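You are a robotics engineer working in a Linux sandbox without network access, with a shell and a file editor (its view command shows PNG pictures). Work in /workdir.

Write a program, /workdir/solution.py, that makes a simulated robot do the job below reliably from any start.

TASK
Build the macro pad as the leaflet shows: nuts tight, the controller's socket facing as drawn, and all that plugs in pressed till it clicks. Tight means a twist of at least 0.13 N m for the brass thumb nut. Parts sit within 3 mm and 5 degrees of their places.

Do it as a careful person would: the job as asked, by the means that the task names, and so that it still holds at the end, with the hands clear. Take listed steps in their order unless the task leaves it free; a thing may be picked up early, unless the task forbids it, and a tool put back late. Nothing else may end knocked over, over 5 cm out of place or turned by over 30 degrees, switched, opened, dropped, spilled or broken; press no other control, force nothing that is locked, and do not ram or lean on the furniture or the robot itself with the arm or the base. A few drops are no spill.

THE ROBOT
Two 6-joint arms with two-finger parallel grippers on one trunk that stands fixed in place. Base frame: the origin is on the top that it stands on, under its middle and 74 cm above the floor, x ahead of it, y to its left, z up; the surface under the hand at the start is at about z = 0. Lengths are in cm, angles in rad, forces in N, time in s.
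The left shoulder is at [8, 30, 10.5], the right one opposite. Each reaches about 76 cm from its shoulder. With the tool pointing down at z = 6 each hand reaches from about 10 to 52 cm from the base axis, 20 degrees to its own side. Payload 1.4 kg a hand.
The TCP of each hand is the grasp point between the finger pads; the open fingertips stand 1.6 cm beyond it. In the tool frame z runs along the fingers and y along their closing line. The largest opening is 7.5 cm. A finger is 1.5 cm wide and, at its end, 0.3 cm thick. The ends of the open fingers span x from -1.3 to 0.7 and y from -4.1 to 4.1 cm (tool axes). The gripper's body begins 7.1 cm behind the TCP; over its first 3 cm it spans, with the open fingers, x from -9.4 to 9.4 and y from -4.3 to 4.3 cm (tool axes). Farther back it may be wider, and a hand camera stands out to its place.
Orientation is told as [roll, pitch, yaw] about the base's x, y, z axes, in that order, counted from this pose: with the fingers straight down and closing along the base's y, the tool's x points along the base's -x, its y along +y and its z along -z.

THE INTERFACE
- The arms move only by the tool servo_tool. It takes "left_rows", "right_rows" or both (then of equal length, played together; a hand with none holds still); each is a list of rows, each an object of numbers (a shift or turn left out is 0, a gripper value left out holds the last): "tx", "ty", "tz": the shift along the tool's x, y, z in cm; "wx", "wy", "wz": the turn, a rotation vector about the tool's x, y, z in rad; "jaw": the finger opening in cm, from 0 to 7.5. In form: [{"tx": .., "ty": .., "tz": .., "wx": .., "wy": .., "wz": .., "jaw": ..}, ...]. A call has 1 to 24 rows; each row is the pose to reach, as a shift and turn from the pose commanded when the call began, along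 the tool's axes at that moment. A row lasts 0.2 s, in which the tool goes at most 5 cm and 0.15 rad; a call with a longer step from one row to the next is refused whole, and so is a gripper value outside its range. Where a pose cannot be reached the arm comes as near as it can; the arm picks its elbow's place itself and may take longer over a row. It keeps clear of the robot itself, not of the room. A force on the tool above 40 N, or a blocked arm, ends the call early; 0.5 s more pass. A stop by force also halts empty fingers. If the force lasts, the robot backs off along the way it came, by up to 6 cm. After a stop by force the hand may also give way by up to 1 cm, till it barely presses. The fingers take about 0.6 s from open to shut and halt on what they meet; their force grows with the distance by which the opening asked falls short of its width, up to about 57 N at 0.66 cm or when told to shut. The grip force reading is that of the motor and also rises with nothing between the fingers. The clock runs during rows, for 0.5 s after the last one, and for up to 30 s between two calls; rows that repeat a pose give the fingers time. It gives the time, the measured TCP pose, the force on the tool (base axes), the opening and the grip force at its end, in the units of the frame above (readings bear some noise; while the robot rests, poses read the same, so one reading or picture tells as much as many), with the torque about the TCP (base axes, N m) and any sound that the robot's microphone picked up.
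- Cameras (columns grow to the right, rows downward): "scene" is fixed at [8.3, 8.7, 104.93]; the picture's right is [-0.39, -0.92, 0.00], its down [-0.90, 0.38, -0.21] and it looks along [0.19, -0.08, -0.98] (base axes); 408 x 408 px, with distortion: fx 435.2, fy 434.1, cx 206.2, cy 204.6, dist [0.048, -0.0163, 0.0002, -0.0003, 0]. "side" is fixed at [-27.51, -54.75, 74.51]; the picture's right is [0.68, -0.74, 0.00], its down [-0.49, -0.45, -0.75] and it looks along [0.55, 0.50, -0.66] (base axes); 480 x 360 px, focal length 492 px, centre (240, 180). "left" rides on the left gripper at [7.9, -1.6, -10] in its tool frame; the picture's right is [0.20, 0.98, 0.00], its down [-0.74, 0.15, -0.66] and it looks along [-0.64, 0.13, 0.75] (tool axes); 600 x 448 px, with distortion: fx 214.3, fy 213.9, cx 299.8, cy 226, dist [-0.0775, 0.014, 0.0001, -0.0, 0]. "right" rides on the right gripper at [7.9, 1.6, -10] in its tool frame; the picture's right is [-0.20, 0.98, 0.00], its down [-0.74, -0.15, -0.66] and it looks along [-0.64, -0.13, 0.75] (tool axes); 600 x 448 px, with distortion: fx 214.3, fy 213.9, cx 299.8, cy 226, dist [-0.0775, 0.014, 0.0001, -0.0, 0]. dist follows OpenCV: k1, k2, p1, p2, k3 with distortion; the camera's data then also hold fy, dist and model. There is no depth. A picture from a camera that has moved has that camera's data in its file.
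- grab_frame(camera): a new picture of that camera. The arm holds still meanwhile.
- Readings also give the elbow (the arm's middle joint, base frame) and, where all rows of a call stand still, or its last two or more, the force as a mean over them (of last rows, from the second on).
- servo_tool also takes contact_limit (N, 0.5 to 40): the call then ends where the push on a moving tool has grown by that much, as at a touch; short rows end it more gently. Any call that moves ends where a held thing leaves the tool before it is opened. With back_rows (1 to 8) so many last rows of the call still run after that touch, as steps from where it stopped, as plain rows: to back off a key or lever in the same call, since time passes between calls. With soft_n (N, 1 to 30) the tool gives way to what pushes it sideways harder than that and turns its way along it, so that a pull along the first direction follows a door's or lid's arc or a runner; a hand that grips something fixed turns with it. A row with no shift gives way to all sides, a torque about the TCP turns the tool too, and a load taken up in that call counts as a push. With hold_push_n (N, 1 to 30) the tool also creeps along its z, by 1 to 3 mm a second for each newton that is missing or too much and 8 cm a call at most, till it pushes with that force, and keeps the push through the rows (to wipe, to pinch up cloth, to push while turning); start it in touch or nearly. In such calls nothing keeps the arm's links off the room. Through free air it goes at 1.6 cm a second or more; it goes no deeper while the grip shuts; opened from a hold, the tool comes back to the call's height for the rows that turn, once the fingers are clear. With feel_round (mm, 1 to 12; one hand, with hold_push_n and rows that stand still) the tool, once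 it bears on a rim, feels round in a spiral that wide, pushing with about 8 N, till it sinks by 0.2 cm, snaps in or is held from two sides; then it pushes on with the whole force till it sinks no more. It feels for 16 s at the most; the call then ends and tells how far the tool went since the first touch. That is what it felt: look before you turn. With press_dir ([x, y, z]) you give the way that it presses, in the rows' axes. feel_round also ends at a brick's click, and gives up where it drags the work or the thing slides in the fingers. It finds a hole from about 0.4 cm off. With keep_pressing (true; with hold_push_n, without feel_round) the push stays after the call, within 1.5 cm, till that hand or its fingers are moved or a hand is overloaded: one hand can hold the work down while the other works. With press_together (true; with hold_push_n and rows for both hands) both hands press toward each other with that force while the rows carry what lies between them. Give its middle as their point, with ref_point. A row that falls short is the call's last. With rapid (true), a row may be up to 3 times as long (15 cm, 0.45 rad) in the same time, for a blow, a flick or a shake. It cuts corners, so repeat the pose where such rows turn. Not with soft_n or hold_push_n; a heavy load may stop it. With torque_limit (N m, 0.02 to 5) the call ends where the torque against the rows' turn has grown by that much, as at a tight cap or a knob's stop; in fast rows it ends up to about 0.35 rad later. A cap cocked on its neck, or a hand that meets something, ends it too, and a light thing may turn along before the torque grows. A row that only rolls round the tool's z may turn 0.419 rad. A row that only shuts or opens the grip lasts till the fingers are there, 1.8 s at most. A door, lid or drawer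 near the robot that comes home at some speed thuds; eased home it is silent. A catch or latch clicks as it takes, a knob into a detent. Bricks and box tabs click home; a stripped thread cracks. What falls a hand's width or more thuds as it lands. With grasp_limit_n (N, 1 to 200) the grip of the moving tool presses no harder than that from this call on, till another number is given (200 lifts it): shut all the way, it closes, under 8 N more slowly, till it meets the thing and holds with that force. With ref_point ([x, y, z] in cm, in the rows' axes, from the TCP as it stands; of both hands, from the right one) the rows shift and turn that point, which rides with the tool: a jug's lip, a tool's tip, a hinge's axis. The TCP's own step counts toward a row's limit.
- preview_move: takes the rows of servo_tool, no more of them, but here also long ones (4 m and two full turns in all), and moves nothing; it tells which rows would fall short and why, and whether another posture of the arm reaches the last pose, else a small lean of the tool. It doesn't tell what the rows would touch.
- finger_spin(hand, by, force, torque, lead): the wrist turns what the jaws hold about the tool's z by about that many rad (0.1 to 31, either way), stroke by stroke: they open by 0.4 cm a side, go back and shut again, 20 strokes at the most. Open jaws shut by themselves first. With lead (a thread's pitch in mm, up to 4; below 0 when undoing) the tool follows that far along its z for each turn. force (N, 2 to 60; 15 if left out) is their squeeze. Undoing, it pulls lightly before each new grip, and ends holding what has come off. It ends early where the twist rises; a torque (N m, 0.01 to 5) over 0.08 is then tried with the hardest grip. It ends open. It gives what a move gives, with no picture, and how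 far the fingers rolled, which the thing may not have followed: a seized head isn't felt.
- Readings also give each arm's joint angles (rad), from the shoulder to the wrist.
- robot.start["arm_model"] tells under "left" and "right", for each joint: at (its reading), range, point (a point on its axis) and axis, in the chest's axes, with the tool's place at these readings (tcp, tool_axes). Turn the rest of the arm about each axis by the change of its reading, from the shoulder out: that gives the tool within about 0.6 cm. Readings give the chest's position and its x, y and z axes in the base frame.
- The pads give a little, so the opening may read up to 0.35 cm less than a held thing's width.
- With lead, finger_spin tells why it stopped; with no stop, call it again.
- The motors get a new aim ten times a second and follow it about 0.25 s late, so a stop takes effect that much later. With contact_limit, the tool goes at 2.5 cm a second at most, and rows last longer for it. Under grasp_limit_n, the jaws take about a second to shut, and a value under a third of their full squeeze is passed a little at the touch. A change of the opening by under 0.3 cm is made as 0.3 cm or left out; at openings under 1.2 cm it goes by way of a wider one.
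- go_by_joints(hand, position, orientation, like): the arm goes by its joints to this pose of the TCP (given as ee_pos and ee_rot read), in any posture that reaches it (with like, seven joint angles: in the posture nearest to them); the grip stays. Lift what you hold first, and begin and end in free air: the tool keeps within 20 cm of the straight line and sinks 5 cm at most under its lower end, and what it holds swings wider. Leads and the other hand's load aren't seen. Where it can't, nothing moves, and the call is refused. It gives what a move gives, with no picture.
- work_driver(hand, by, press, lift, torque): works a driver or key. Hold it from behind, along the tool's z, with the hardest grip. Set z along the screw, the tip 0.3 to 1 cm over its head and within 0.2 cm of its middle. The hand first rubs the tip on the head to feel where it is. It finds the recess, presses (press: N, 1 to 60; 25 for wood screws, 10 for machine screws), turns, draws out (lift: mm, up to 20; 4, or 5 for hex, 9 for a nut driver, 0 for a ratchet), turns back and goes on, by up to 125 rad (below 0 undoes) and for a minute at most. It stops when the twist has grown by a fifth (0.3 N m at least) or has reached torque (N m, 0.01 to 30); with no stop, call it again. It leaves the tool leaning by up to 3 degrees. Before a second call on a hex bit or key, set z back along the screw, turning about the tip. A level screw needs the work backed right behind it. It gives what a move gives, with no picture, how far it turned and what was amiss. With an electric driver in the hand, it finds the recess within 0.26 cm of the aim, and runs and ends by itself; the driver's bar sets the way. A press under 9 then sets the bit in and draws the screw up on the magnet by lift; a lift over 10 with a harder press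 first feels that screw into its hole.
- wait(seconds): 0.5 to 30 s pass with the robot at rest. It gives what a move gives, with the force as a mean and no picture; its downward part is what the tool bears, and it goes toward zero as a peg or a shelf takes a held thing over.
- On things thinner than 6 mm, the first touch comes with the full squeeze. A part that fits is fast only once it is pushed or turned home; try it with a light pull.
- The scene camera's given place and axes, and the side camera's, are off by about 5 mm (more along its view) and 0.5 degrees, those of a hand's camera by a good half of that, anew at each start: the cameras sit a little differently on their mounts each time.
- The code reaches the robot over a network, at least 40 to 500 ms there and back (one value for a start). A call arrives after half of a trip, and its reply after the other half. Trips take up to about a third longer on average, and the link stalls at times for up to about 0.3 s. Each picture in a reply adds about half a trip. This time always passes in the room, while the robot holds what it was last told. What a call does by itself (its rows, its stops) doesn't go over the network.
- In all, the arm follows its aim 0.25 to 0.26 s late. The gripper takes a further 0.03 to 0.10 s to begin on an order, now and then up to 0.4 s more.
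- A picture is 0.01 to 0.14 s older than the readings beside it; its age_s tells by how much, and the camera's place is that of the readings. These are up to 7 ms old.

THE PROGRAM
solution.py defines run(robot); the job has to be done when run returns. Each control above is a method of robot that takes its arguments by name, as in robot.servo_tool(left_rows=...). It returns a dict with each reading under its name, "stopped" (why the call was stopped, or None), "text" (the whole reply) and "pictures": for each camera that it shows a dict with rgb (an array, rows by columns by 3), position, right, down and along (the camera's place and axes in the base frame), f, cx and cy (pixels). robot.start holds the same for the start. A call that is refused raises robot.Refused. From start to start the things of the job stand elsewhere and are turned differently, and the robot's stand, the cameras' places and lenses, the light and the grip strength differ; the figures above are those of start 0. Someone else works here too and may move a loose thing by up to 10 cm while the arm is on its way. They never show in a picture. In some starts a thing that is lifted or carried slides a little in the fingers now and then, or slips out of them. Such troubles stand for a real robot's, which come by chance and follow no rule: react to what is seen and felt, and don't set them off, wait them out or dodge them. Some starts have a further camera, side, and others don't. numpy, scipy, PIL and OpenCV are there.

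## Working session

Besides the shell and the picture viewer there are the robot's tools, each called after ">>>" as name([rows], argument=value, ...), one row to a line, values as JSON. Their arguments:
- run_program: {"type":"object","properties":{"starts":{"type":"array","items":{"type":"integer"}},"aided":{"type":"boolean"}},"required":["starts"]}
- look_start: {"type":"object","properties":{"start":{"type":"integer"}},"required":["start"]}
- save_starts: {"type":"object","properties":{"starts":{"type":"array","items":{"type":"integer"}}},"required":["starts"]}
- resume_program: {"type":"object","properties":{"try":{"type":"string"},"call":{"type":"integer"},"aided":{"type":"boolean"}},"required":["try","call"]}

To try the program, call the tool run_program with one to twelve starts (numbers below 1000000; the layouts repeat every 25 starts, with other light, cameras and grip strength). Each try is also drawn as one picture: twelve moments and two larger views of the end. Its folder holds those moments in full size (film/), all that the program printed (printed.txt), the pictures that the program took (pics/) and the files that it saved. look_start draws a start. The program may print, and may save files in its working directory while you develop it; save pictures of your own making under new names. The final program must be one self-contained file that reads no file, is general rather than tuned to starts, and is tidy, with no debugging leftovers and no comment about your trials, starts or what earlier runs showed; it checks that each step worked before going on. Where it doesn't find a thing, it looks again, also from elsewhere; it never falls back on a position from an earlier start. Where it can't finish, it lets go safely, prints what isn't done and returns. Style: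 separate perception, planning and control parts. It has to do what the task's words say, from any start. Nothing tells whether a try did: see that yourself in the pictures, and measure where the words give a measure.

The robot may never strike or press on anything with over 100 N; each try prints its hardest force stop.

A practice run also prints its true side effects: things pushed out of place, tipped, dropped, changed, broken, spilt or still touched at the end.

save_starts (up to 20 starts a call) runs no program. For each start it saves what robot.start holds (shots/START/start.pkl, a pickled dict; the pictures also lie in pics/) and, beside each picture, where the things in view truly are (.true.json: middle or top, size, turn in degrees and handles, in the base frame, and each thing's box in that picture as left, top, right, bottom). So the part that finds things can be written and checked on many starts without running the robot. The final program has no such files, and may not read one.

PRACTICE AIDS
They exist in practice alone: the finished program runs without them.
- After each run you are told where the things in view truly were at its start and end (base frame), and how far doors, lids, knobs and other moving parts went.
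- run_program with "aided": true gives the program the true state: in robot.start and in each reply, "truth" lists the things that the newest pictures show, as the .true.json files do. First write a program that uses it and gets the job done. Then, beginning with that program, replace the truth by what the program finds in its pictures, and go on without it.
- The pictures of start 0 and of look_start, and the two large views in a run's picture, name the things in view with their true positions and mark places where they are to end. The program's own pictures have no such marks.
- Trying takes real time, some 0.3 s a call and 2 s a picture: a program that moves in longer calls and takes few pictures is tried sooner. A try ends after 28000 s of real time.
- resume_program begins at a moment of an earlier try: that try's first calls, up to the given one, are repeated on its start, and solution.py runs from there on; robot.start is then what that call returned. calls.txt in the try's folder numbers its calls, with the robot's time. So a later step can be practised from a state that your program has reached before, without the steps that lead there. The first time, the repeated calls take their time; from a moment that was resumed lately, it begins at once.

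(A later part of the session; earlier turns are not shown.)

>>> run_program(starts=[4,9,21,23,13,2,3,5,7,8,11,12], aided=true)

```text
start 4: the program ran to its end; ended at 1779 s after 1143 calls; force stops 0; side effects: none; picture: runs/046_start4/film.png
truly, at the start (base frame, cm): macro pad base middle [24.2, -38.0, 1.6], turned -90.0 degrees; cork sheet middle [38.3, -38.7, 1.3], turned -87.0 degrees; green circuit board middle [26.6, -66.8, 2.3], turned -19.0 degrees; white spacer middle [39.6, -61.5, 1.3], turned -90.0 degrees; macro pad switch plate middle [23.9, -14.7, 1.4], turned -87.0 degrees; orange top frame middle [37.2, -15.1, 1.4], turned -80.0 degrees; brass thumb nut middle [31.6, -41.9, 0.7], turned -157.0 degrees; brass thumb nut middle [44.9, -15.4, 0.7], turned -163.0 degrees; blue controller board middle [33.2, -54.4, 0.6], turned -173.0 degrees; small display middle [45.6, -55.7, 0.5], turned 35.0 degrees; red key switch middle [17.0, -40.1, 0.8], turned -153.0 degrees; yellow key switch middle [12.0, -56.3, 0.8], turned 144.0 degrees; green key switch middle [13.6, -48.8, 0.8], turned -49.0 degrees; blue key switch middle [31.0, -30.1, 0.8], turned 64.0 degrees; red keycap middle [10.5, -20.4, 0.6], turned 30.0 degrees; green keycap middle [15.9, -5.5, 0.6], turned -137.0 degrees
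truly, at the end (base frame, cm): macro pad base middle [24.1, -38.1, 1.6], turned -90.0 degrees; cork sheet middle [24.1, -38.1, 1.0], turned 90.0 degrees; green circuit board middle [24.2, -38.1, 2.1], turned -90.0 degrees; white spacer middle [24.2, -38.1, 1.3], turned -90.0 degrees; macro pad switch plate middle [24.2, -38.1, 1.6], turned -90.0 degrees; orange top frame middle [24.2, -38.1, 1.9], turned 90.0 degrees; brass thumb nut middle [24.2, -29.3, 2.7], turned -29.0 degrees; brass thumb nut middle [24.1, -46.9, 2.7], turned 137.0 degrees; blue controller board middle [24.2, -32.3, 1.8], turned -90.0 degrees; small display middle [24.2, -32.3, 2.6], turned -91.0 degrees; red key switch middle [24.2, -34.9, 2.0], turned 89.0 degrees; yellow key switch middle [24.2, -36.8, 2.0], turned 180.0 degrees; green key switch middle [24.2, -38.7, 2.0], turned 179.0 degrees; blue key switch middle [24.1, -40.6, 2.0], turned -91.0 degrees; red keycap middle [24.2, -34.9, 3.0], turned 179.0 degrees; yellow keycap middle [24.2, -36.8, 3.0], turned -91.0 degrees
gave up plug in the knob
done

start 9: the program ran to its end; ended at 1203 s after 810 calls; force stops 0; side effects: none; picture: runs/046_start9/film.png
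truly, at the start (base frame, cm): macro pad base middle [24.2, -18.0, 1.6], turned -90.0 degrees; cork sheet middle [39.8, -17.6, 1.3], turned -91.0 degrees; green circuit board middle [37.4, -19.9, 2.5], turned 109.0 degrees; white spacer middle [39.6, -41.5, 1.3], turned -90.0 degrees; macro pad switch plate middle [24.2, 5.5, 1.4], turned -90.0 degrees; orange top frame middle [38.2, 5.0, 1.4], turned -86.0 degrees; brass thumb nut middle [21.2, -43.6, 0.7], turned 13.0 degrees; brass thumb nut middle [30.1, 3.8, 0.7], turned -62.0 degrees; blue controller board middle [31.8, -28.3, 0.6], turned -65.0 degrees; small display middle [38.4, 5.9, 0.5], turned -51.0 degrees; red key switch middle [12.0, -25.6, 0.8], turned 17.0 degrees; yellow key switch middle [44.8, -39.3, 0.8], turned -175.0 degrees; green key switch middle [30.1, -5.8, 0.8], turned -156.0 degrees; blue key switch middle [13.7, -36.4, 0.8], turned 95.0 degrees; red keycap middle [13.8, -8.4, 0.6], turned -76.0 degrees; yellow keycap middle [13.0, 3.0, 0.6], turned 78.0 degrees
truly, at the end (base frame, cm): macro pad base middle [24.3, -18.0, 1.6], turned -90.0 degrees; cork sheet middle [24.3, -18.0, 1.0], turned -90.0 degrees; green circuit board middle [24.3, -18.0, 2.1], turned -90.0 degrees; white spacer middle [24.3, -18.0, 1.4], turned 91.0 degrees; macro pad switch plate middle [24.3, -18.0, 1.6], turned -90.0 degrees; orange top frame middle [24.3, -18.0, 1.9], turned -90.0 degrees; brass thumb nut middle [24.4, -26.8, 2.7], turned -175.0 degrees; brass thumb nut middle [24.2, -9.2, 2.7], turned 87.0 degrees; blue controller board middle [24.3, -12.2, 1.8], turned -90.0 degrees; small display middle [24.3, -12.2, 2.6], turned 90.0 degrees; red key switch middle [24.2, -14.7, 2.0], turned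 90.0 degrees; yellow key switch middle [24.3, -16.6, 2.0], turned -90.0 degrees; green key switch middle [24.3, -18.5, 2.0], turned -90.0 degrees; blue key switch middle [24.3, -20.4, 2.0], turned 1.0 degrees; red keycap middle [24.2, -14.7, 3.0], turned 0.0 degrees; yellow keycap middle [24.3, -16.6, 3.0], turned 90.0 degrees
done

start 21: the program ran to its end; ended at 1361 s after 848 calls; force stops 0; side effects: none; picture: runs/046_start21/film.png
truly, at the start (base frame, cm): macro pad base middle [25.5, -19.4, 1.6], turned -87.0 degrees; cork sheet middle [39.6, -18.0, 1.3], turned -90.0 degrees; green circuit board middle [21.1, -43.8, 1.9], turned 165.0 degrees; white spacer middle [39.6, -41.5, 1.3], turned -90.0 degrees; macro pad switch plate middle [25.4, 4.6, 1.4], turned -89.0 degrees; orange top frame middle [39.6, 5.5, 1.4], turned -90.0 degrees; brass thumb nut middle [34.1, -23.3, 0.7], turned -158.0 degrees; brass thumb nut middle [33.1, 3.8, 0.7], turned -16.0 degrees; blue controller board middle [32.6, -13.4, 0.6], turned -61.0 degrees; small display middle [14.9, 2.3, 0.5], turned -166.0 degrees; red key switch middle [15.5, -35.1, 0.8], turned 61.0 degrees; yellow key switch middle [15.3, -26.3, 0.8], turned -47.0 degrees; green key switch middle [21.2, -39.0, 0.8], turned -122.0 degrees; blue key switch middle [28.2, -34.7, 0.8], turned 118.0 degrees; red keycap middle [11.0, -17.0, 0.6], turned -77.0 degrees; yellow keycap middle [53.8, 9.7, 0.6], turned -60.0 degrees
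truly, at the end (base frame, cm): macro pad base middle [25.4, -19.4, 1.6], turned -88.0 degrees; cork sheet middle [25.4, -19.3, 1.0], turned -88.0 degrees; green circuit board middle [25.4, -19.3, 2.1], turned -88.0 degrees; white spacer middle [25.4, -19.3, 1.4], turned -88.0 degrees; macro pad switch plate middle [25.3, -19.3, 1.6], turned -88.0 degrees; orange top frame middle [25.4, -19.4, 1.9], turned -88.0 degrees; brass thumb nut middle [25.7, -28.2, 2.7], turned -92.0 degrees; brass thumb nut middle [25.1, -10.6, 2.7], turned 134.0 degrees; blue controller board middle [25.2, -13.5, 1.8], turned -88.0 degrees; small display middle [25.2, -13.5, 2.6], turned -88.0 degrees; red key switch middle [25.2, -16.1, 2.0], turned -178.0 degrees; yellow key switch middle [25.3, -18.0, 2.0], turned 3.0 degrees; blue key switch middle [25.4, -21.8, 2.0], turned 1.0 degrees; red keycap middle [25.2, -16.1, 3.0], turned 2.0 degrees; yellow keycap middle [25.3, -18.0, 3.0], turned 2.0 degrees; green keycap middle [25.4, -19.9, 3.0], turned -178.0 degrees
done

start 23: the program ran to its end; ended at 1338 s after 891 calls; force stops 0; side effects: none; picture: runs/046_start23/film.png
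truly, at the start (base frame, cm): macro pad base middle [12.3, -16.9, 1.6], turned 178.0 degrees; cork sheet middle [40.0, -17.3, 1.3], turned -90.0 degrees; green circuit board middle [34.9, -45.2, 2.0], turned -92.0 degrees; white spacer middle [39.6, -41.5, 1.3], turned -90.0 degrees; macro pad switch plate middle [25.8, 4.6, 1.4], turned -98.0 degrees; orange top frame middle [39.6, 5.5, 1.4], turned -90.0 degrees; brass thumb nut middle [46.7, -41.6, 0.7], turned -172.0 degrees; brass thumb nut middle [30.3, -12.4, 0.7], turned 128.0 degrees; blue controller board middle [30.6, -24.5, 0.6], turned 168.0 degrees; small display middle [40.0, 8.5, 0.5], turned 1.0 degrees; red key switch middle [46.1, -45.3, 0.8], turned 163.0 degrees; yellow key switch middle [23.7, -31.8, 0.8], turned 170.0 degrees; green key switch middle [20.7, -43.3, 0.8], turned -180.0 degrees; blue key switch middle [24.4, -42.9, 0.8], turned -132.0 degrees; red keycap middle [33.5, 4.3, 0.6], turned 103.0 degrees; yellow keycap middle [45.0, -1.2, 0.6], turned -43.0 degrees
truly, at the end (base frame, cm): macro pad base middle [16.0, -9.8, 1.6], turned 103.0 degrees; cork sheet middle [16.0, -9.7, 1.0], turned -78.0 degrees; green circuit board middle [16.0, -9.7, 2.1], turned -77.0 degrees; white spacer middle [16.0, -9.8, 1.4], turned -77.0 degrees; macro pad switch plate middle [16.0, -9.8, 1.6], turned -77.0 degrees; orange top frame middle [16.0, -9.8, 1.9], turned -77.0 degrees; brass thumb nut middle [14.1, -1.2, 2.7], turned 1.0 degrees; brass thumb nut middle [17.9, -18.4, 2.7], turned -52.0 degrees; blue controller board middle [14.8, -4.1, 1.8], turned -77.0 degrees; small display middle [14.7, -4.1, 2.6], turned -78.0 degrees; red key switch middle [15.3, -6.6, 2.0], turned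 -77.0 degrees; yellow key switch middle [15.7, -8.4, 2.0], turned -167.0 degrees; green key switch middle [16.1, -10.3, 2.0], turned 13.0 degrees; blue key switch middle [16.6, -12.2, 2.0], turned -77.0 degrees; red keycap middle [15.3, -6.6, 3.0], turned 12.0 degrees; yellow keycap middle [15.7, -8.4, 3.0], turned -77.0 degrees
done

start 13: the program ran to its end; ended at 1995 s after 1215 calls; force stops 0; side effects: none; picture: runs/046_start13/film.png
truly, at the start (base frame, cm): macro pad base middle [9.5, -15.4, 1.6], turned 12.0 degrees; cork sheet middle [39.6, -18.0, 1.7], turned -90.0 degrees; green circuit board middle [33.4, -31.0, 1.8], turned 72.0 degrees; white spacer middle [39.6, -41.5, 1.3], turned -90.0 degrees; macro pad switch plate middle [25.5, 5.4, 1.4], turned -96.0 degrees; orange top frame middle [39.6, 5.5, 1.4], turned -90.0 degrees; brass thumb nut middle [23.3, -16.5, 0.7], turned -17.0 degrees; brass thumb nut middle [50.9, 15.3, 0.7], turned 42.0 degrees; blue controller board middle [8.7, 1.7, 0.6], turned -150.0 degrees; small display middle [18.7, -44.4, 0.5], turned 124.0 degrees; red key switch middle [24.4, -10.3, 0.8], turned 97.0 degrees; yellow key switch middle [28.3, -14.7, 0.8], turned 61.0 degrees; green key switch middle [23.5, -21.1, 0.8], turned 94.0 degrees; blue key switch middle [20.3, -48.4, 0.8], turned -95.0 degrees; red keycap middle [38.8, 6.2, 0.6], turned 96.0 degrees; yellow keycap middle [15.1, -0.8, 0.6], turned 76.0 degrees
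truly, at the end (base frame, cm): macro pad base middle [17.4, -12.7, 1.6], turned 102.0 degrees; cork sheet middle [17.4, -12.7, 1.0], turned -79.0 degrees; green circuit board middle [17.4, -12.7, 2.1], turned -79.0 degrees; white spacer middle [17.4, -12.7, 1.4], turned -78.0 degrees; macro pad switch plate middle [17.4, -12.7, 1.6], turned -78.0 degrees; orange top frame middle [17.3, -12.8, 1.9], turned -78.0 degrees; brass thumb nut middle [19.1, -21.3, 2.7], turned 15.0 degrees; brass thumb nut middle [15.6, -4.1, 2.7], turned -48.0 degrees; blue controller board middle [16.3, -7.0, 1.8], turned -78.0 degrees; small display middle [16.3, -7.0, 2.6], turned -78.0 degrees; red key switch middle [16.7, -9.5, 2.0], turned -168.0 degrees; yellow key switch middle [17.1, -11.4, 2.0], turned -78.0 degrees; green key switch middle [17.5, -13.2, 2.0], turned -169.0 degrees; blue key switch middle [17.9, -15.1, 2.0], turned 12.0 degrees; red keycap middle [16.7, -9.5, 3.0], turned 12.0 degrees; yellow keycap middle [17.1, -11.4, 3.0], turned 101.0 degrees
done

start 2: the program ran to its end; ended at 1375 s after 905 calls; force stops 0; side effects: none; picture: runs/046_start2/film.png
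truly, at the start (base frame, cm): macro pad base middle [17.9, -14.3, 1.6], turned 34.0 degrees; cork sheet middle [39.6, -18.0, 1.3], turned -90.0 degrees; green circuit board middle [28.2, -40.3, 2.2], turned 83.0 degrees; white spacer middle [39.6, -41.5, 1.3], turned -90.0 degrees; macro pad switch plate middle [24.4, 5.4, 1.4], turned -96.0 degrees; orange top frame middle [39.6, 5.5, 1.4], turned -90.0 degrees; brass thumb nut middle [33.0, -18.9, 0.7], turned 175.0 degrees; brass thumb nut middle [31.6, -1.3, 0.7], turned 152.0 degrees; blue controller board middle [47.4, -27.4, 0.6], turned 164.0 degrees; small display middle [47.4, -17.1, 0.5], turned -174.0 degrees; red key switch middle [47.2, -39.0, 0.8], turned 153.0 degrees; yellow key switch middle [34.4, -39.8, 0.8], turned -174.0 degrees; green key switch middle [2.7, -10.1, 0.8], turned -123.0 degrees; blue key switch middle [18.0, -48.1, 0.8], turned 85.0 degrees; red keycap middle [31.0, 8.0, 0.6], turned 57.0 degrees; yellow keycap middle [32.6, -10.2, 0.6], turned 76.0 degrees
truly, at the end (base frame, cm): macro pad base middle [20.9, -16.0, 1.6], turned 96.0 degrees; cork sheet middle [20.9, -16.1, 1.0], turned -84.0 degrees; green circuit board middle [20.9, -16.0, 2.1], turned -84.0 degrees; white spacer middle [20.9, -16.0, 1.4], turned -84.0 degrees; macro pad switch plate middle [20.9, -16.0, 1.6], turned -84.0 degrees; orange top frame middle [20.9, -16.0, 1.9], turned -84.0 degrees; brass thumb nut middle [21.8, -24.8, 2.7], turned -149.0 degrees; brass thumb nut middle [20.0, -7.3, 2.7], turned -67.0 degrees; blue controller board middle [20.3, -10.2, 1.8], turned -83.0 degrees; small display middle [20.3, -10.2, 2.6], turned -84.0 degrees; red key switch middle [20.5, -12.8, 2.0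], turned 6.0 degrees; yellow key switch middle [20.7, -14.6, 2.0], turned -84.0 degrees; red keycap middle [20.5, -12.8, 3.0], turned 6.0 degrees; yellow keycap middle [20.7, -14.6, 3.0], turned -174.0 degrees; green keycap middle [20.9, -16.5, 3.0], turned -174.0 degrees; blue keycap middle [21.1, -18.4, 3.0], turned -172.0 degrees
done

start 3: the program ran to its end; ended at 279 s after 172 calls; force stops 1, the hardest at 43 N; side effects: none; picture: runs/046_start3/film.png
truly, at the start (base frame, cm): macro pad base middle [12.3, -12.4, 1.6], turned -19.0 degrees; cork sheet middle [39.6, -18.0, 1.3], turned -90.0 degrees; green circuit board middle [16.6, -30.1, 1.1], turned 96.0 degrees; white spacer middle [42.1, -41.5, 0.8], turned -86.0 degrees; macro pad switch plate middle [24.1, 5.2, 1.4], turned -88.0 degrees; orange top frame middle [39.6, 5.5, 1.4], turned -90.0 degrees; brass thumb nut middle [16.8, -49.7, 0.7], turned 168.0 degrees; brass thumb nut middle [9.7, -0.9, 0.7], turned 87.0 degrees; blue controller board middle [15.4, 11.7, 0.6], turned 152.0 degrees; small display middle [22.2, -28.2, 0.5], turned -180.0 degrees; red key switch middle [32.8, -25.6, 0.8], turned 64.0 degrees; yellow key switch middle [32.9, -44.8, 0.8], turned -109.0 degrees; green key switch middle [27.8, -38.4, 0.8], turned -87.0 degrees; blue key switch middle [35.0, -30.8, 0.8], turned 156.0 degrees; red keycap middle [31.9, 12.7, 0.6], turned -19.0 degrees; yellow keycap middle [30.0, -16.5, 0.6], turned 2.0 degrees
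truly, at the end (base frame, cm): macro pad base middle [18.2, -13.0, 1.6], turned -50.0 degrees; cork sheet middle [16.5, -14.0, 1.9], turned 130.0 degrees; green circuit board middle [16.6, -30.1, 1.1], turned 96.0 degrees; white spacer middle [42.1, -41.5, 0.8], turned -86.0 degrees; macro pad switch plate middle [24.1, 5.2, 1.4], turned -88.0 degrees; orange top frame middle [39.6, 5.5, 1.4], turned -90.0 degrees; brass thumb nut middle [16.8, -49.7, 0.7], turned 168.0 degrees; brass thumb nut middle [9.7, -0.9, 0.7], turned 87.0 degrees; blue controller board middle [15.4, 11.7, 0.6], turned 152.0 degrees; small display middle [22.2, -28.2, 0.5], turned -180.0 degrees; red key switch middle [32.8, -25.6, 0.8], turned 64.0 degrees; yellow key switch middle [32.9, -44.8, 0.8], turned -109.0 degrees; green key switch middle [27.8, -38.4, 0.8], turned -87.0 degrees; blue key switch middle [35.0, -30.8, 0.8], turned 156.0 degrees; red keycap middle [31.9, 12.7, 0.6], turned -19.0 degrees; yellow keycap middle [30.0, -16.5, 0.6], turned 2.0 degrees
gave up lay the cork sheet

start 5: the program ran to its end; ended at 1342 s after 898 calls; force stops 1, the hardest at 40 N; side effects: none; picture: runs/046_start5/film.png
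truly, at the start (base frame, cm): macro pad base middle [14.3, -1.0, 1.6], turned 78.0 degrees; cork sheet middle [39.7, -8.3, 1.3], turned -96.0 degrees; green circuit board middle [29.5, -26.9, 2.4], turned 0.0 degrees; white spacer middle [39.6, -31.5, 1.3], turned -90.0 degrees; macro pad switch plate middle [24.2, 15.5, 1.4], turned -90.0 degrees; orange top frame middle [39.1, 15.2, 1.4], turned -92.0 degrees; brass thumb nut middle [32.2, -17.1, 0.7], turned 9.0 degrees; brass thumb nut middle [32.2, 1.5, 0.7], turned -26.0 degrees; blue controller board middle [27.6, -10.8, 0.6], turned -148.0 degrees; small display middle [44.3, -34.7, 0.5], turned -118.0 degrees; red key switch middle [18.5, -28.8, 0.8], turned -87.0 degrees; yellow key switch middle [33.7, -34.6, 0.8], turned -26.0 degrees; green key switch middle [23.5, -40.7, 0.8], turned 173.0 degrees; blue key switch middle [16.6, -19.0, 0.8], turned -131.0 degrees; red keycap middle [26.6, -1.6, 0.6], turned 136.0 degrees; yellow keycap middle [27.8, -5.6, 0.6], turned 79.0 degrees
truly, at the end (base frame, cm): macro pad base middle [14.3, -1.1, 1.6], turned 77.0 degrees; cork sheet middle [14.3, -1.1, 1.0], turned -103.0 degrees; green circuit board middle [14.2, -1.1, 2.1], turned -103.0 degrees; white spacer middle [14.2, -1.1, 1.3], turned 77.0 degrees; macro pad switch plate middle [14.3, -1.1, 1.6], turned -103.0 degrees; orange top frame middle [14.2, -1.1, 1.9], turned 77.0 degrees; brass thumb nut middle [12.2, -9.7, 2.7], turned -157.0 degrees; brass thumb nut middle [16.3, 7.5, 2.7], turned 109.0 degrees; blue controller board middle [15.6, 4.6, 1.8], turned -103.0 degrees; small display middle [15.6, 4.6, 2.6], turned 75.0 degrees; red key switch middle [15.0, 2.1, 2.0], turned -103.0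 degrees; yellow key switch middle [14.6, 0.3, 2.0], turned 78.0 degrees; green key switch middle [14.2, -1.6, 2.0], turned -103.0 degrees; blue key switch middle [13.7, -3.5, 2.0], turned 169.0 degrees; red keycap middle [15.0, 2.1, 3.0], turned -13.0 degrees; yellow keycap middle [14.6, 0.3, 3.0], turned -14.0 degrees
done

start 7: the program ran to its end; ended at 1346 s after 877 calls; force stops 1, the hardest at 40 N; side effects: none; picture: runs/046_start7/film.png
truly, at the start (base frame, cm): macro pad base middle [28.7, -27.2, 1.6], turned -83.0 degrees; cork sheet middle [38.0, -27.3, 1.3], turned -93.0 degrees; green circuit board middle [37.6, -33.5, 2.5], turned -91.0 degrees; white spacer middle [37.0, -50.9, 0.8], turned -91.0 degrees; macro pad switch plate middle [24.2, -4.5, 1.4], turned -90.0 degrees; orange top frame middle [38.1, -4.9, 1.4], turned -96.0 degrees; brass thumb nut middle [43.7, -54.4, 0.7], turned -132.0 degrees; brass thumb nut middle [31.4, -9.6, 0.7], turned -31.0 degrees; blue controller board middle [2.8, -12.7, 0.6], turned 81.0 degrees; small display middle [45.2, -61.0, 0.5], turned 131.0 degrees; red key switch middle [20.2, -51.2, 0.8], turned 171.0 degrees; yellow key switch middle [14.6, -36.5, 0.8], turned 48.0 degrees; green key switch middle [44.5, -43.0, 0.8], turned -89.0 degrees; blue key switch middle [29.3, -57.5, 0.8], turned -174.0 degrees; red keycap middle [19.4, -37.2, 0.6], turned 79.0 degrees; yellow keycap middle [44.2, -21.1, 0.6], turned -15.0 degrees
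truly, at the end (base frame, cm): macro pad base middle [28.7, -27.3, 1.6], turned -84.0 degrees; cork sheet middle [28.6, -27.3, 1.0], turned -84.0 degrees; green circuit board middle [28.6, -27.3, 2.1], turned 96.0 degrees; white spacer middle [28.6, -27.3, 1.3], turned -84.0 degrees; macro pad switch plate middle [28.6, -27.3, 1.6], turned 96.0 degrees; orange top frame middle [28.7, -27.2, 1.9], turned -84.0 degrees; brass thumb nut middle [27.7, -18.5, 2.7], turned 89.0 degrees; brass thumb nut middle [29.6, -36.0, 2.7], turned 65.0 degrees; blue controller board middle [29.2, -33.1, 1.8], turned 96.0 degrees; small display middle [29.2, -33.1, 2.6], turned -84.0 degrees; red key switch middle [29.0, -30.5, 2.0], turned -84.0 degrees; yellow key switch middle [28.8, -28.6, 2.0], turned 96.0 degrees; green key switch middle [28.6, -26.8, 2.0], turned -84.0 degrees; blue key switch middle [28.4, -24.9, 2.0], turned -84.0 degrees; red keycap middle [29.0, -30.5, 3.0], turned 96.0 degrees; yellow keycap middle [28.8, -28.6, 3.0], turned 6.0 degrees
done

start 8: the program ran to its end; ended at 1427 s after 932 calls; force stops 0; side effects: none; picture: runs/046_start8/film.png
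truly, at the start (base frame, cm): macro pad base middle [24.2, -9.4, 1.6], turned -99.0 degrees; cork sheet middle [41.1, -7.2, 1.3], turned -84.0 degrees; green circuit board middle [20.2, -32.2, 2.2], turned -78.0 degrees; white spacer middle [39.6, -31.5, 1.3], turned -90.0 degrees; macro pad switch plate middle [24.2, 15.5, 1.4], turned -90.0 degrees; orange top frame middle [38.3, 16.2, 1.4], turned -91.0 degrees; brass thumb nut middle [33.7, -41.5, 0.7], turned 163.0 degrees; brass thumb nut middle [30.8, 19.5, 0.7], turned -93.0 degrees; blue controller board middle [10.5, -8.2, 0.6], turned 92.0 degrees; small display middle [11.0, -0.6, 0.5], turned -5.0 degrees; red key switch middle [16.6, -1.2, 0.8], turned 126.0 degrees; yellow key switch middle [45.1, -39.8, 0.8], turned -51.0 degrees; green key switch middle [29.6, 13.3, 0.8], turned -110.0 degrees; blue key switch middle [50.4, -28.4, 0.8], turned -100.0 degrees; red keycap middle [15.5, 12.2, 0.6], turned 24.0 degrees; yellow keycap middle [46.1, 16.1, 0.6], turned -94.0 degrees
truly, at the end (base frame, cm): macro pad base middle [24.4, -9.4, 1.6], turned -101.0 degrees; cork sheet middle [24.4, -9.4, 1.0], turned -101.0 degrees; green circuit board middle [24.4, -9.4, 2.1], turned -101.0 degrees; white spacer middle [24.4, -9.4, 1.4], turned -101.0 degrees; macro pad switch plate middle [24.4, -9.4, 1.6], turned -101.0 degrees; orange top frame middle [24.4, -9.4, 1.9], turned -101.0 degrees; brass thumb nut middle [22.7, -18.1, 2.7], turned -116.0 degrees; brass thumb nut middle [26.1, -0.8, 2.7], turned 34.0 degrees; blue controller board middle [25.5, -3.7, 1.8], turned -100.0 degrees; small display middle [25.5, -3.7, 2.6], turned -101.0 degrees; red key switch middle [25.0, -6.2, 2.0], turned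 -9.0 degrees; green key switch middle [24.3, -10.0, 2.0], turned -11.0 degrees; blue key switch middle [24.0, -11.8, 2.0], turned 80.0 degrees; red keycap middle [25.0, -6.2, 3.0], turned -101.0 degrees; yellow keycap middle [24.7, -8.1, 3.0], turned 79.0 degrees; green keycap middle [24.3, -10.0, 3.0], turned 169.0 degrees
done

start 11: the program ran to its end; ended at 1415 s after 869 calls; force stops 0; side effects: none; picture: runs/046_start11/film.png
truly, at the start (base frame, cm): macro pad base middle [15.4, -62.0, 1.6], turned -69.0 degrees; cork sheet middle [41.0, -37.0, 1.3], turned -90.0 degrees; green circuit board middle [39.6, -58.9, 2.5], turned 86.0 degrees; white spacer middle [39.6, -61.5, 1.3], turned -90.0 degrees; macro pad switch plate middle [24.0, -14.8, 1.4], turned -90.0 degrees; orange top frame middle [40.8, -15.5, 1.4], turned -90.0 degrees; brass thumb nut middle [13.8, -39.5, 0.7], turned 137.0 degrees; brass thumb nut middle [48.6, -10.8, 0.7], turned -38.0 degrees; blue controller board middle [35.1, -18.4, 0.6], turned 167.0 degrees; small display middle [25.0, -42.9, 0.5], turned 53.0 degrees; red key switch middle [21.5, -38.7, 0.8], turned -129.0 degrees; yellow key switch middle [32.4, -58.5, 0.8], turned -52.0 degrees; green key switch middle [18.7, -42.9, 0.8], turned 140.0 degrees; blue key switch middle [25.3, -37.0, 0.8], turned -120.0 degrees; red keycap middle [33.0, -19.3, 0.6], turned 2.0 degrees; yellow keycap middle [35.1, -34.2, 0.6], turned -86.0 degrees
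truly, at the end (base frame, cm): macro pad base middle [12.4, -58.0, 1.6], turned -53.0 degrees; cork sheet middle [12.4, -58.0, 1.0], turned 127.0 degrees; green circuit board middle [12.4, -58.0, 2.1], turned 127.0 degrees; white spacer middle [12.4, -58.0, 1.4], turned -52.0 degrees; macro pad switch plate middle [12.4, -58.0, 1.6], turned 128.0 degrees; orange top frame middle [12.5, -58.0, 1.9], turned 128.0 degrees; brass thumb nut middle [17.8, -65.0, 2.7], turned 141.0 degrees; brass thumb nut middle [7.1, -51.0, 2.7], turned 157.0 degrees; blue controller board middle [15.9, -62.6, 1.8], turned 128.0 degrees; small display middle [15.9, -62.6, 2.6], turned -53.0 degrees; red key switch middle [14.4, -60.6, 2.0], turned -142.0 degrees; yellow key switch middle [13.3, -59.1, 2.0], turned -52.0 degrees; green key switch middle [12.1, -57.6, 2.0], turned 38.0 degrees; blue key switch middle [10.9, -56.1, 2.0], turned 128.0 degrees; red keycap middle [14.4, -60.6, 3.0], turned -52.0 degrees; yellow keycap middle [13.3, -59.1, 3.0], turned -142.0 degrees
done

start 12: the program ran to its end; ended at 1186 s after 837 calls; force stops 0; side effects: none; picture: runs/046_start12/film.png
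truly, at the start (base frame, cm): macro pad base middle [23.3, -21.1, 1.6], turned -94.0 degrees; cork sheet middle [37.9, -17.9, 1.3], turned -94.0 degrees; green circuit board middle [20.6, -40.8, 1.1], turned -15.0 degrees; white spacer middle [39.6, -41.5, 1.3], turned -90.0 degrees; macro pad switch plate middle [25.9, 5.5, 1.4], turned -93.0 degrees; orange top frame middle [39.0, 4.8, 1.4], turned -94.0 degrees; brass thumb nut middle [33.3, -52.8, 0.7], turned -49.0 degrees; brass thumb nut middle [53.6, 3.1, 0.7], turned -166.0 degrees; blue controller board middle [31.1, -14.9, 0.6], turned -28.0 degrees; small display middle [10.3, 2.8, 0.5], turned -77.0 degrees; red key switch middle [6.6, -16.7, 0.8], turned 135.0 degrees; green key switch middle [46.6, -0.2, 0.8], turned -54.0 degrees; blue key switch middle [29.2, -50.3, 0.8], turned 29.0 degrees; red keycap middle [31.2, -23.3, 0.6], turned 169.0 degrees; yellow keycap middle [49.8, 4.0, 0.6], turned -80.0 degrees; green keycap middle [12.0, -7.8, 0.6], turned 2.0 degrees
truly, at the end (base frame, cm): macro pad base middle [23.3, -21.1, 1.6], turned -94.0 degrees; cork sheet middle [23.3, -21.1, 1.0], turned -94.0 degrees; green circuit board middle [23.3, -21.0, 2.1], turned -94.0 degrees; white spacer middle [23.3, -21.0, 1.4], turned 86.0 degrees; macro pad switch plate middle [23.3, -21.1, 1.6], turned -94.0 degrees; orange top frame middle [23.3, -21.1, 1.9], turned -94.0 degrees; brass thumb nut middle [23.9, -12.3, 2.7], turned 12.0 degrees; brass thumb nut middle [22.7, -29.8, 2.7], turned 78.0 degrees; blue controller board middle [23.8, -15.3, 1.8], turned -95.0 degrees; small display middle [23.7, -15.2, 2.6], turned -95.0 degrees; red key switch middle [23.5, -17.9, 2.0], turned 176.0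 degrees; green key switch middle [23.3, -21.7, 2.0], turned 176.0 degrees; red keycap middle [23.5, -17.9, 3.0], turned 176.0 degrees; yellow keycap middle [23.4, -19.8, 3.0], turned 176.0 degrees; green keycap middle [23.3, -21.7, 3.0], turned 176.0 degrees; blue keycap middle [23.2, -23.6, 3.0], turned -5.0 degrees
done
```

```bash
cd /workdir; for d in runs/046*; do echo "## $d"; grep -E "TROUBLE|EXCEPTION|GAVE|DONE|ENOUGH|end real|leant" $d/log.txt | cut -c1-170; done
```

```text
## runs/046_start11
1412.3 c868 DONE
1414.5 c869 end real 2592 s
## runs/046_start12
1183.3 c836 DONE
1186.4 c837 end real 2111 s
## runs/046_start13
 168.9 c98 TROUBLE there is no place for the base ['_run_module_as_main', '_run_code', '<module>', 'attempt', 'set_up_base']
 590.0 c343    ! ['the left forearm leant on something, up to 7 N']
 590.0 c343 TROUBLE the arm has met something ['insert', 'fetch', 'take', 'follow', 'play']
 591.4 c344    ! ['the left forearm leant on something, up to 5 N']
 591.4 c344 TROUBLE the arm has met something ['attempt', 'recover', 'let_go', 'follow', 'play']
1420.1 c840 TROUBLE the yellow switch does not go into its seat ['_run_module_as_main', '_run_code', '<module>', 'attempt', 'insert']
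1703.4 c1014 TROUBLE the blue switch does not go into its seat ['_run_module_as_main', '_run_code', '<module>', 'attempt', 'insert']
1991.0 c1214 DONE
1994.4 c1215 end real 3626 s
## runs/046_start2
  94.6 c51 TROUBLE the base has slipped ['put_aside', 'put_down', 'travel', 'follow', 'play']
 818.5 c512 TROUBLE something beside the display is in the fingers' way ['attempt', 'insert', 'fetch', 'take', 'close_on']
1372.2 c904 DONE
1375.3 c905 end real 2285 s
## runs/046_start21
 284.8 c186 TROUBLE the switch plate has slipped ['lower', 'fetch', 'take', 'follow', 'play']
1357.5 c847 DONE
1360.5 c848 end real 2357 s
## runs/046_start23
 839.9 c528 TROUBLE something beside the display is in the fingers' way ['attempt', 'insert', 'fetch', 'take', 'close_on']
1333.1 c890 DONE
1337.9 c891 end real 2432 s
## runs/046_start3
 145.1 c73 TROUBLE the cork sheet has slipped ['lay', 'lower', 'thread', 'follow', 'play']
 210.5 c120 TROUBLE the arm did not get there ['lay', 'lower', 'fetch', 'take', 'follow']
 226.8 c133 TROUBLE the arm did not get there ['lay', 'lower', 'fetch', 'take', 'follow']
 249.0 c151 TROUBLE stopped in row 1 (right hand): the force on the tool passed its limit at 43 N (the readings are from after the stop); the commanded pose is now the me
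 268.1 c166 TROUBLE the arm did not get there ['lay', 'lower', 'fetch', 'take', 'follow']
 268.1 c166 GAVE UP
 278.9 c172 end real 403 s
## runs/046_start4
 499.4 c328 TROUBLE the top frame does not go over the posts ['_run_code', '<module>', 'attempt', 'lay', 'lower']
 669.9 c430 TROUBLE the top frame does not go over the posts ['_run_code', '<module>', 'attempt', 'lay', 'lower']
 815.7 c519 TROUBLE the top frame does not go over the posts ['_run_code', '<module>', 'attempt', 'lay', 'lower']
 901.9 c581 TROUBLE the top frame does not lie flat on the stack ['_run_module_as_main', '_run_code', '<module>', 'attempt', 'lay']
1773.8 c1142 TROUBLE there is no way to move the knob ['<module>', 'attempt', 'insert', 'fetch', 'put_aside']
1773.8 c1142 TROUBLE there is no way to move the knob ['<module>', 'attempt', 'insert', 'fetch', 'put_aside']
1773.8 c1142 TROUBLE there is no way to move the knob ['<module>', 'attempt', 'insert', 'fetch', 'put_aside']
1773.8 c1142 TROUBLE there is no way to move the knob ['<module>', 'attempt', 'insert', 'fetch', 'put_aside']
1773.8 c1142 TROUBLE there is no way to move the knob ['<module>', 'attempt', 'insert', 'fetch', 'put_aside']
1773.8 c1142 GAVE UP
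1773.8 c1142 DONE
1779.5 c1143 end real 4218 s
## runs/046_start5
 901.2 c570 TROUBLE stopped in row 1 (right hand): the force on the tool passed its limit at 40 N (the readings are from after the stop); the commanded pose is now the me
1337.2 c897 DONE
1342.5 c898 end real 2528 s
## runs/046_start7
 935.1 c556 TROUBLE the hand does not get to the display ['insert', 'fetch', 'put_aside', 'take', 'close_on']
1008.3 c620 TROUBLE stopped in row 1 (right hand): the force on the tool passed its limit at 40 N (the readings are from after the stop); the commanded pose is now the me
1340.9 c876 DONE
1345.8 c877 end real 2381 s
## runs/046_start8
1423.0 c931 DONE
1426.6 c932 end real 2673 s
## runs/046_start9
1199.5 c809 DONE
1202.6 c810 end real 2075 s
```

```bash
cd /workdir && cat src/65_handler.py
```

```text
# ================================================================ control: finding, taking and carrying

GENTLE = 7.0     # N with which the fingers first meet a small part
HOVER = 6.5      # the grasp point's height for a close look at a small part
DROOP = 0.003    # how far a hand sinks as its fingers shut, for each cm of its reach


class Handler:
    """Finds things, takes them and puts them down."""

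    def __init__(self, robot):
        self.right, self.left = self.arms = Arm(robot, "right"), Arm(robot, "left")
        self.right.other, self.left.other = self.left, self.right
        self.scene = Scene([arm.body for arm in self.arms])
        self.room = Room(self.scene)
        self.planner = Planner(self.room, [arm.body for arm in self.arms], self.permits)
        self.first_views = [arm.view_of(robot.start["pictures"][arm.side]) for arm in self.arms]
        self.lens = self.first_views[0].lens
        self.tours = itertools.count()

    def arm_with(self, body):
        return next(arm for arm in self.arms if arm.body is body)

    def travel(self, arm, goal, jaw=None):
        way = route(self.room, arm.body, arm.hand, goal, max(arm.opening, jaw or 0), arm.load, arm.other.balls())
        if way is None:
            raise NoWay("there is no clear way")
        arm.follow(way, jaw, stride=2.4 if isinstance(arm.thing, Part) else 4.2)

    def park(self, arm):
        hand = self.room.parking(arm.body)
        if arm.miss(hand) > 4:
            self.travel(arm, hand, WIDE_OPEN)

    def look(self, arm):
        """A new view, from which the scene and the pose of what the hand holds are brought up to date."""
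        view = arm.look()
        if arm.thing:
            seen = in_hand(view, arm.thing, view.hand @ arm.held)
            view.shows_load = seen is not None
            if view.shows_load:
                arm.held = inverse(view.hand) @ seen
            view.mask_solid(carry(view.hand @ arm.held, arm.thing.corners))
        self.scene.add(view)
        return view

    def tour(self, look, near=None, views=()):
        """Views of the kit's part of the table, or of what is near a place, taken with both hands in turn."""
        survey, views = Survey(self.room, self.lens, next(self.tours), near), list(views)
        for view in views:
            survey.add(view)
        for arm, most in ((self.left, 5), (self.right, 11)):
            if survey.concerns(arm.body):
                if arm is self.right or not views:
                    self.park(arm.other)
                for _ in range(most):
                    way = survey.next_way(arm.body, arm.hand, arm.other.balls())
                    if way is None:
                        break
                    arm.follow(way, WIDE_OPEN)
                    views.append(look(arm))
                    survey.add(views[-1])
        return views

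    def survey(self):
        """The first look round, which also calibrates the arms."""
        def look(arm):
            views.append(arm.look())
            self.scene.table_end = table_end(views) + doubt
            return views[-1]

        views, doubt = list(self.first_views), 2.5
        self.scene.table_end = table_end(views) + doubt
        self.scene.calibrate(self.tour(look, views=views))

    def locate(self, thing):
        """A thing's pose; if that is not known, the thing is sought, first near where it was."""
        scene, near = self.scene, self.scene.last_seen.get(thing)
        if scene.whereabouts(thing) is None and near is not None:
            scene.search(thing, scene.views[-1:], near)
            if scene.whereabouts(thing) is None:
                scene.search(thing, self.tour(self.look, near), near)
        if scene.whereabouts(thing) is None:
            scene.search(thing, self.tour(self.look), None)
        if scene.whereabouts(thing) is None:
            raise Trouble(f"the {thing.name} is not to be seen")
        return scene.whereabouts(thing)

    def way_to(self, move):
        """The way to where a hand looks at a thing before it takes it; None if none is clear."""
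        arm, opening = self.arm_with(move.body), move.grasp.first.opening
        self.park(arm.other)
        hover = self.room.above(arm.body, move.grasp.over(move.frame, 3.5), CRUISE if move.thing in LAYERS else HOVER, opening)
        return route(self.room, arm.body, arm.hand, hover, max(arm.opening, opening), others=arm.other.balls())

    def permits(self, move):
        """Whether a hand has a way to a move's grasp that the robot's own check lets pass."""
        way = self.way_to(move)
        return way is not None and self.arm_with(move.body).may_follow(move.grasp.descent(move.frame), way)

    def inspect(self, arm, thing, frame):
        """A thing's pose as the hand over it sees it, or None.  Glare may hide a part, so it is then viewed from round about."""
        seen, hover = self.scene.confirm(thing, frame, self.look(arm)), arm.hand
        for shift in disc(4.0, 0)[::8]:
            if seen is not None or thing in LAYERS or any(distance(find.frame, frame) < 11 for find in self.scene.finds_of(thing.whole)):
                break
            if self.room.clearance(arm.body, shifted(*shift) @ hover, arm.opening) > 1.0:
                arm.follow([shifted(*shift) @ hover])
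                seen = self.scene.confirm(thing, frame, self.look(arm))
                arm.follow([hover])
        return seen

    def shut(self, arm, thing):
        if thing not in LAYERS:
            arm.set_jaw(0, grasp_limit_n=GENTLE)
        arm.set_jaw(0, grasp_limit_n=arm.grasp.force)

    def correct_depth(self, arm, part, height):
        """Grips a part anew till the hand has the height that leaves the fingers room at its seat."""
        for _ in range(3):
            if part in SWITCHES.values() and arm.opening > arm.grasp.width + 0.06:      # they are on its flange
                height = max(height, arm.hand[2, 3] + 0.17)
            elif arm.opening < arm.grasp.width - 0.25:                                  # they are above its body
                height = min(height, arm.hand[2, 3] - 0.2)
            rise = height - arm.hand[2, 3]
            if abs(rise) < 0.12:
                break
            arm.set_jaw(arm.grasp.opening)
            arm.nudge([(0, 0, rise)])
            self.shut(arm, part)

    def close_on(self, arm, thing, frame, grasp, rise):
        """Brings the open fingers down round a thing from a little above it and shuts them; gives its pose in the hand."""
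        hand, near = grasp.over(frame), grasp.over(frame, rise)
        arm.follow([near], stride=2.0)
        arm.settle(near, 0.1)
        if arm.miss(near) > 0.5:
            raise Trouble(f"the hand does not get to the {thing.name}")
        if abs(arm.opening - grasp.opening) > 0.3:
            arm.set_jaw(grasp.opening)
        arm.grasp, exact = grasp, thing in PARTS and grasp.fitting and grasp.force == HARDEST and not grasp.touching
        aim = shifted(z=exact * DROOP * norm(hand[:2, 3] - arm.body.chain.foot)) @ hand
        arm.follow([aim], stride=0.7)
        for allowed in (1.0, 0.45, 0.45):
            if arm.hand[2, 3] > aim[2, 3] + allowed:
                raise Trouble(f"something beside the {thing.name} is in the fingers' way")
            arm.settle(aim, 0.12 if grasp.touching else 0.09, tries=1)
        if grasp.touching:
            arm.press(2)
        self.shut(arm, thing)
        if exact and arm.opening > 0.2:
            self.correct_depth(arm, thing, hand[2, 3])
        if not arm.grips():
            raise Trouble(f"the fingers have missed the {thing.name}")
        held = inverse(grasp.hand)
        held[[0, 2], 3] = (inverse(arm.hand) @ frame)[[0, 2], 3]
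        return held

    def take(self, move):
        """Takes a thing as a move says; gives the arm, or None if the thing is not as the move supposed."""
        arm, grasp, thing, frame = self.arm_with(move.body), move.grasp, move.thing, move.frame
        way, planned = self.way_to(move), grasp.over(frame)
        self.planner.tried.append(planned)
        if way is not None:
            arm.follow(way, grasp.first.opening)
            frame = self.inspect(arm, thing, frame)
        if frame is None:
            return None
        if way is None or not arm.may_follow(grasp.descent(frame)):
            self.planner.barred += [(arm.body, planned), (arm.body, grasp.over(frame))]
            return None
        self.scene.unsteady.add(thing.whole)
        arm.grasp = grasp.first
        arm.follow(grasp.descent(frame)[:1], stride=2.5)
        held = self.close_on(arm, thing, frame, grasp.first, 1.4)
        if grasp.first is not grasp:
            frame = levelled(arm.hand @ held, frame[2, 3])
            arm.set_jaw(grasp.first.opening, grasp_limit_n=HARDEST)
            held = self.close_on(arm, thing, frame, grasp, 0.7)
        arm.thing, arm.held = thing, held
        self.scene.lose(thing, frame)
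        arm.follow([shifted(*height * frame[:3, :3] @ grasp.way) @ arm.hand for height in (0.6, 1.6, 3.4)], stride=1.0)
        self.look(arm)
        return arm

    def let_go(self, arm):
        """Opens the fingers and draws the hand straight up."""
        grasp, arm.thing = arm.grasp, None
        if arm.opening < grasp.opening - 0.1 or arm.squeeze > 3:
            arm.set_jaw(min(max(grasp.opening, arm.opening + 0.5), WIDE_OPEN), grasp_limit_n=HARDEST)
        arm.grasp, clear = None, shifted(z=2.5) @ arm.hand
        arm.follow([clear, self.room.above(arm.body, clear, HOVER, arm.opening)], stride=2.0)

    def put_down(self, arm, place):
        thing, hand = arm.thing, place @ inverse(arm.held)
        self.planner.shunned.append(hand)
        self.travel(arm, shifted(z=3.5) @ hand)
        arm.settle(shifted(z=1.6) @ hand, 0.3, 9.0)
        arm.follow([shifted(z=0.3) @ hand], stride=0.7)
        arm.press(2)
        self.planner.shunned.pop()
        self.scene.expect(thing, levelled(arm.hand @ arm.held, place[2, 3]))
        self.let_go(arm)
        self.look(arm)

    def put_aside(self, thing, move):
        if move is None:
            raise Trouble(f"there is no way to move the {thing.name}")
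        arm = self.take(move)
        if arm:
            self.put_down(arm, move.target)

    def uncover(self, thing):
        """A thing's pose, once it is upright and no loose plate lies on it."""
        for _ in range(6):
            frame, hindrance = self.locate(thing), self.scene.hindrance(thing)
            if hindrance is None:
                return frame
            frame = self.uncover(hindrance) if thing in LAYERS else frame
            self.put_aside(hindrance, self.planner.clearing(hindrance, frame))
        raise Trouble(f"the {thing.name} is not free to be taken")

    def fetch(self, thing, landings):
        """Takes a thing so that it can go to one of its landings, by way of the table if need be; gives arm and landing."""
        for _ in range(8):
            frame = self.uncover(thing)
            move, final = self.planner.next_move(thing, frame, landings)
            arm = self.take(move) if final else self.put_aside(thing, move)
            if arm:
                return arm, move.target
        raise Trouble(f"the {thing.name} could not be taken")

    def bring_out(self, part):
        """Moves a small part away from an arm's foot if it lies close by one."""
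        for _ in range(4):
            finds = [find for find in self.scene.sure_finds(part) if self.planner.foot_distance(find.frame) < CRAMPED]
            move = finds and self.planner.outward(finds[0].part, finds[0].frame)
            if not move:
                break
            self.put_aside(part, move)
            self.locate(part)

    def recover(self):
        """Leaves both hands empty and clear of the table, whatever they were doing."""
        for arm in self.arms:
            if arm.thing and arm.grips():
                hold = copy.copy(arm.grasp)
                hold.hand = inverse(arm.held)
                move = self.planner.onto_table([Move(0, arm.body, hold, arm.thing, arm.hand @ arm.held, None)], anywhere)
                self.put_down(arm, move.target if move else self.scene.last_seen[arm.thing.whole])
            elif arm.grasp:
                if arm.thing:
                    self.scene.last_seen[arm.thing.whole] = arm.hand @ arm.held
                self.let_go(arm)
                self.look(arm)
```

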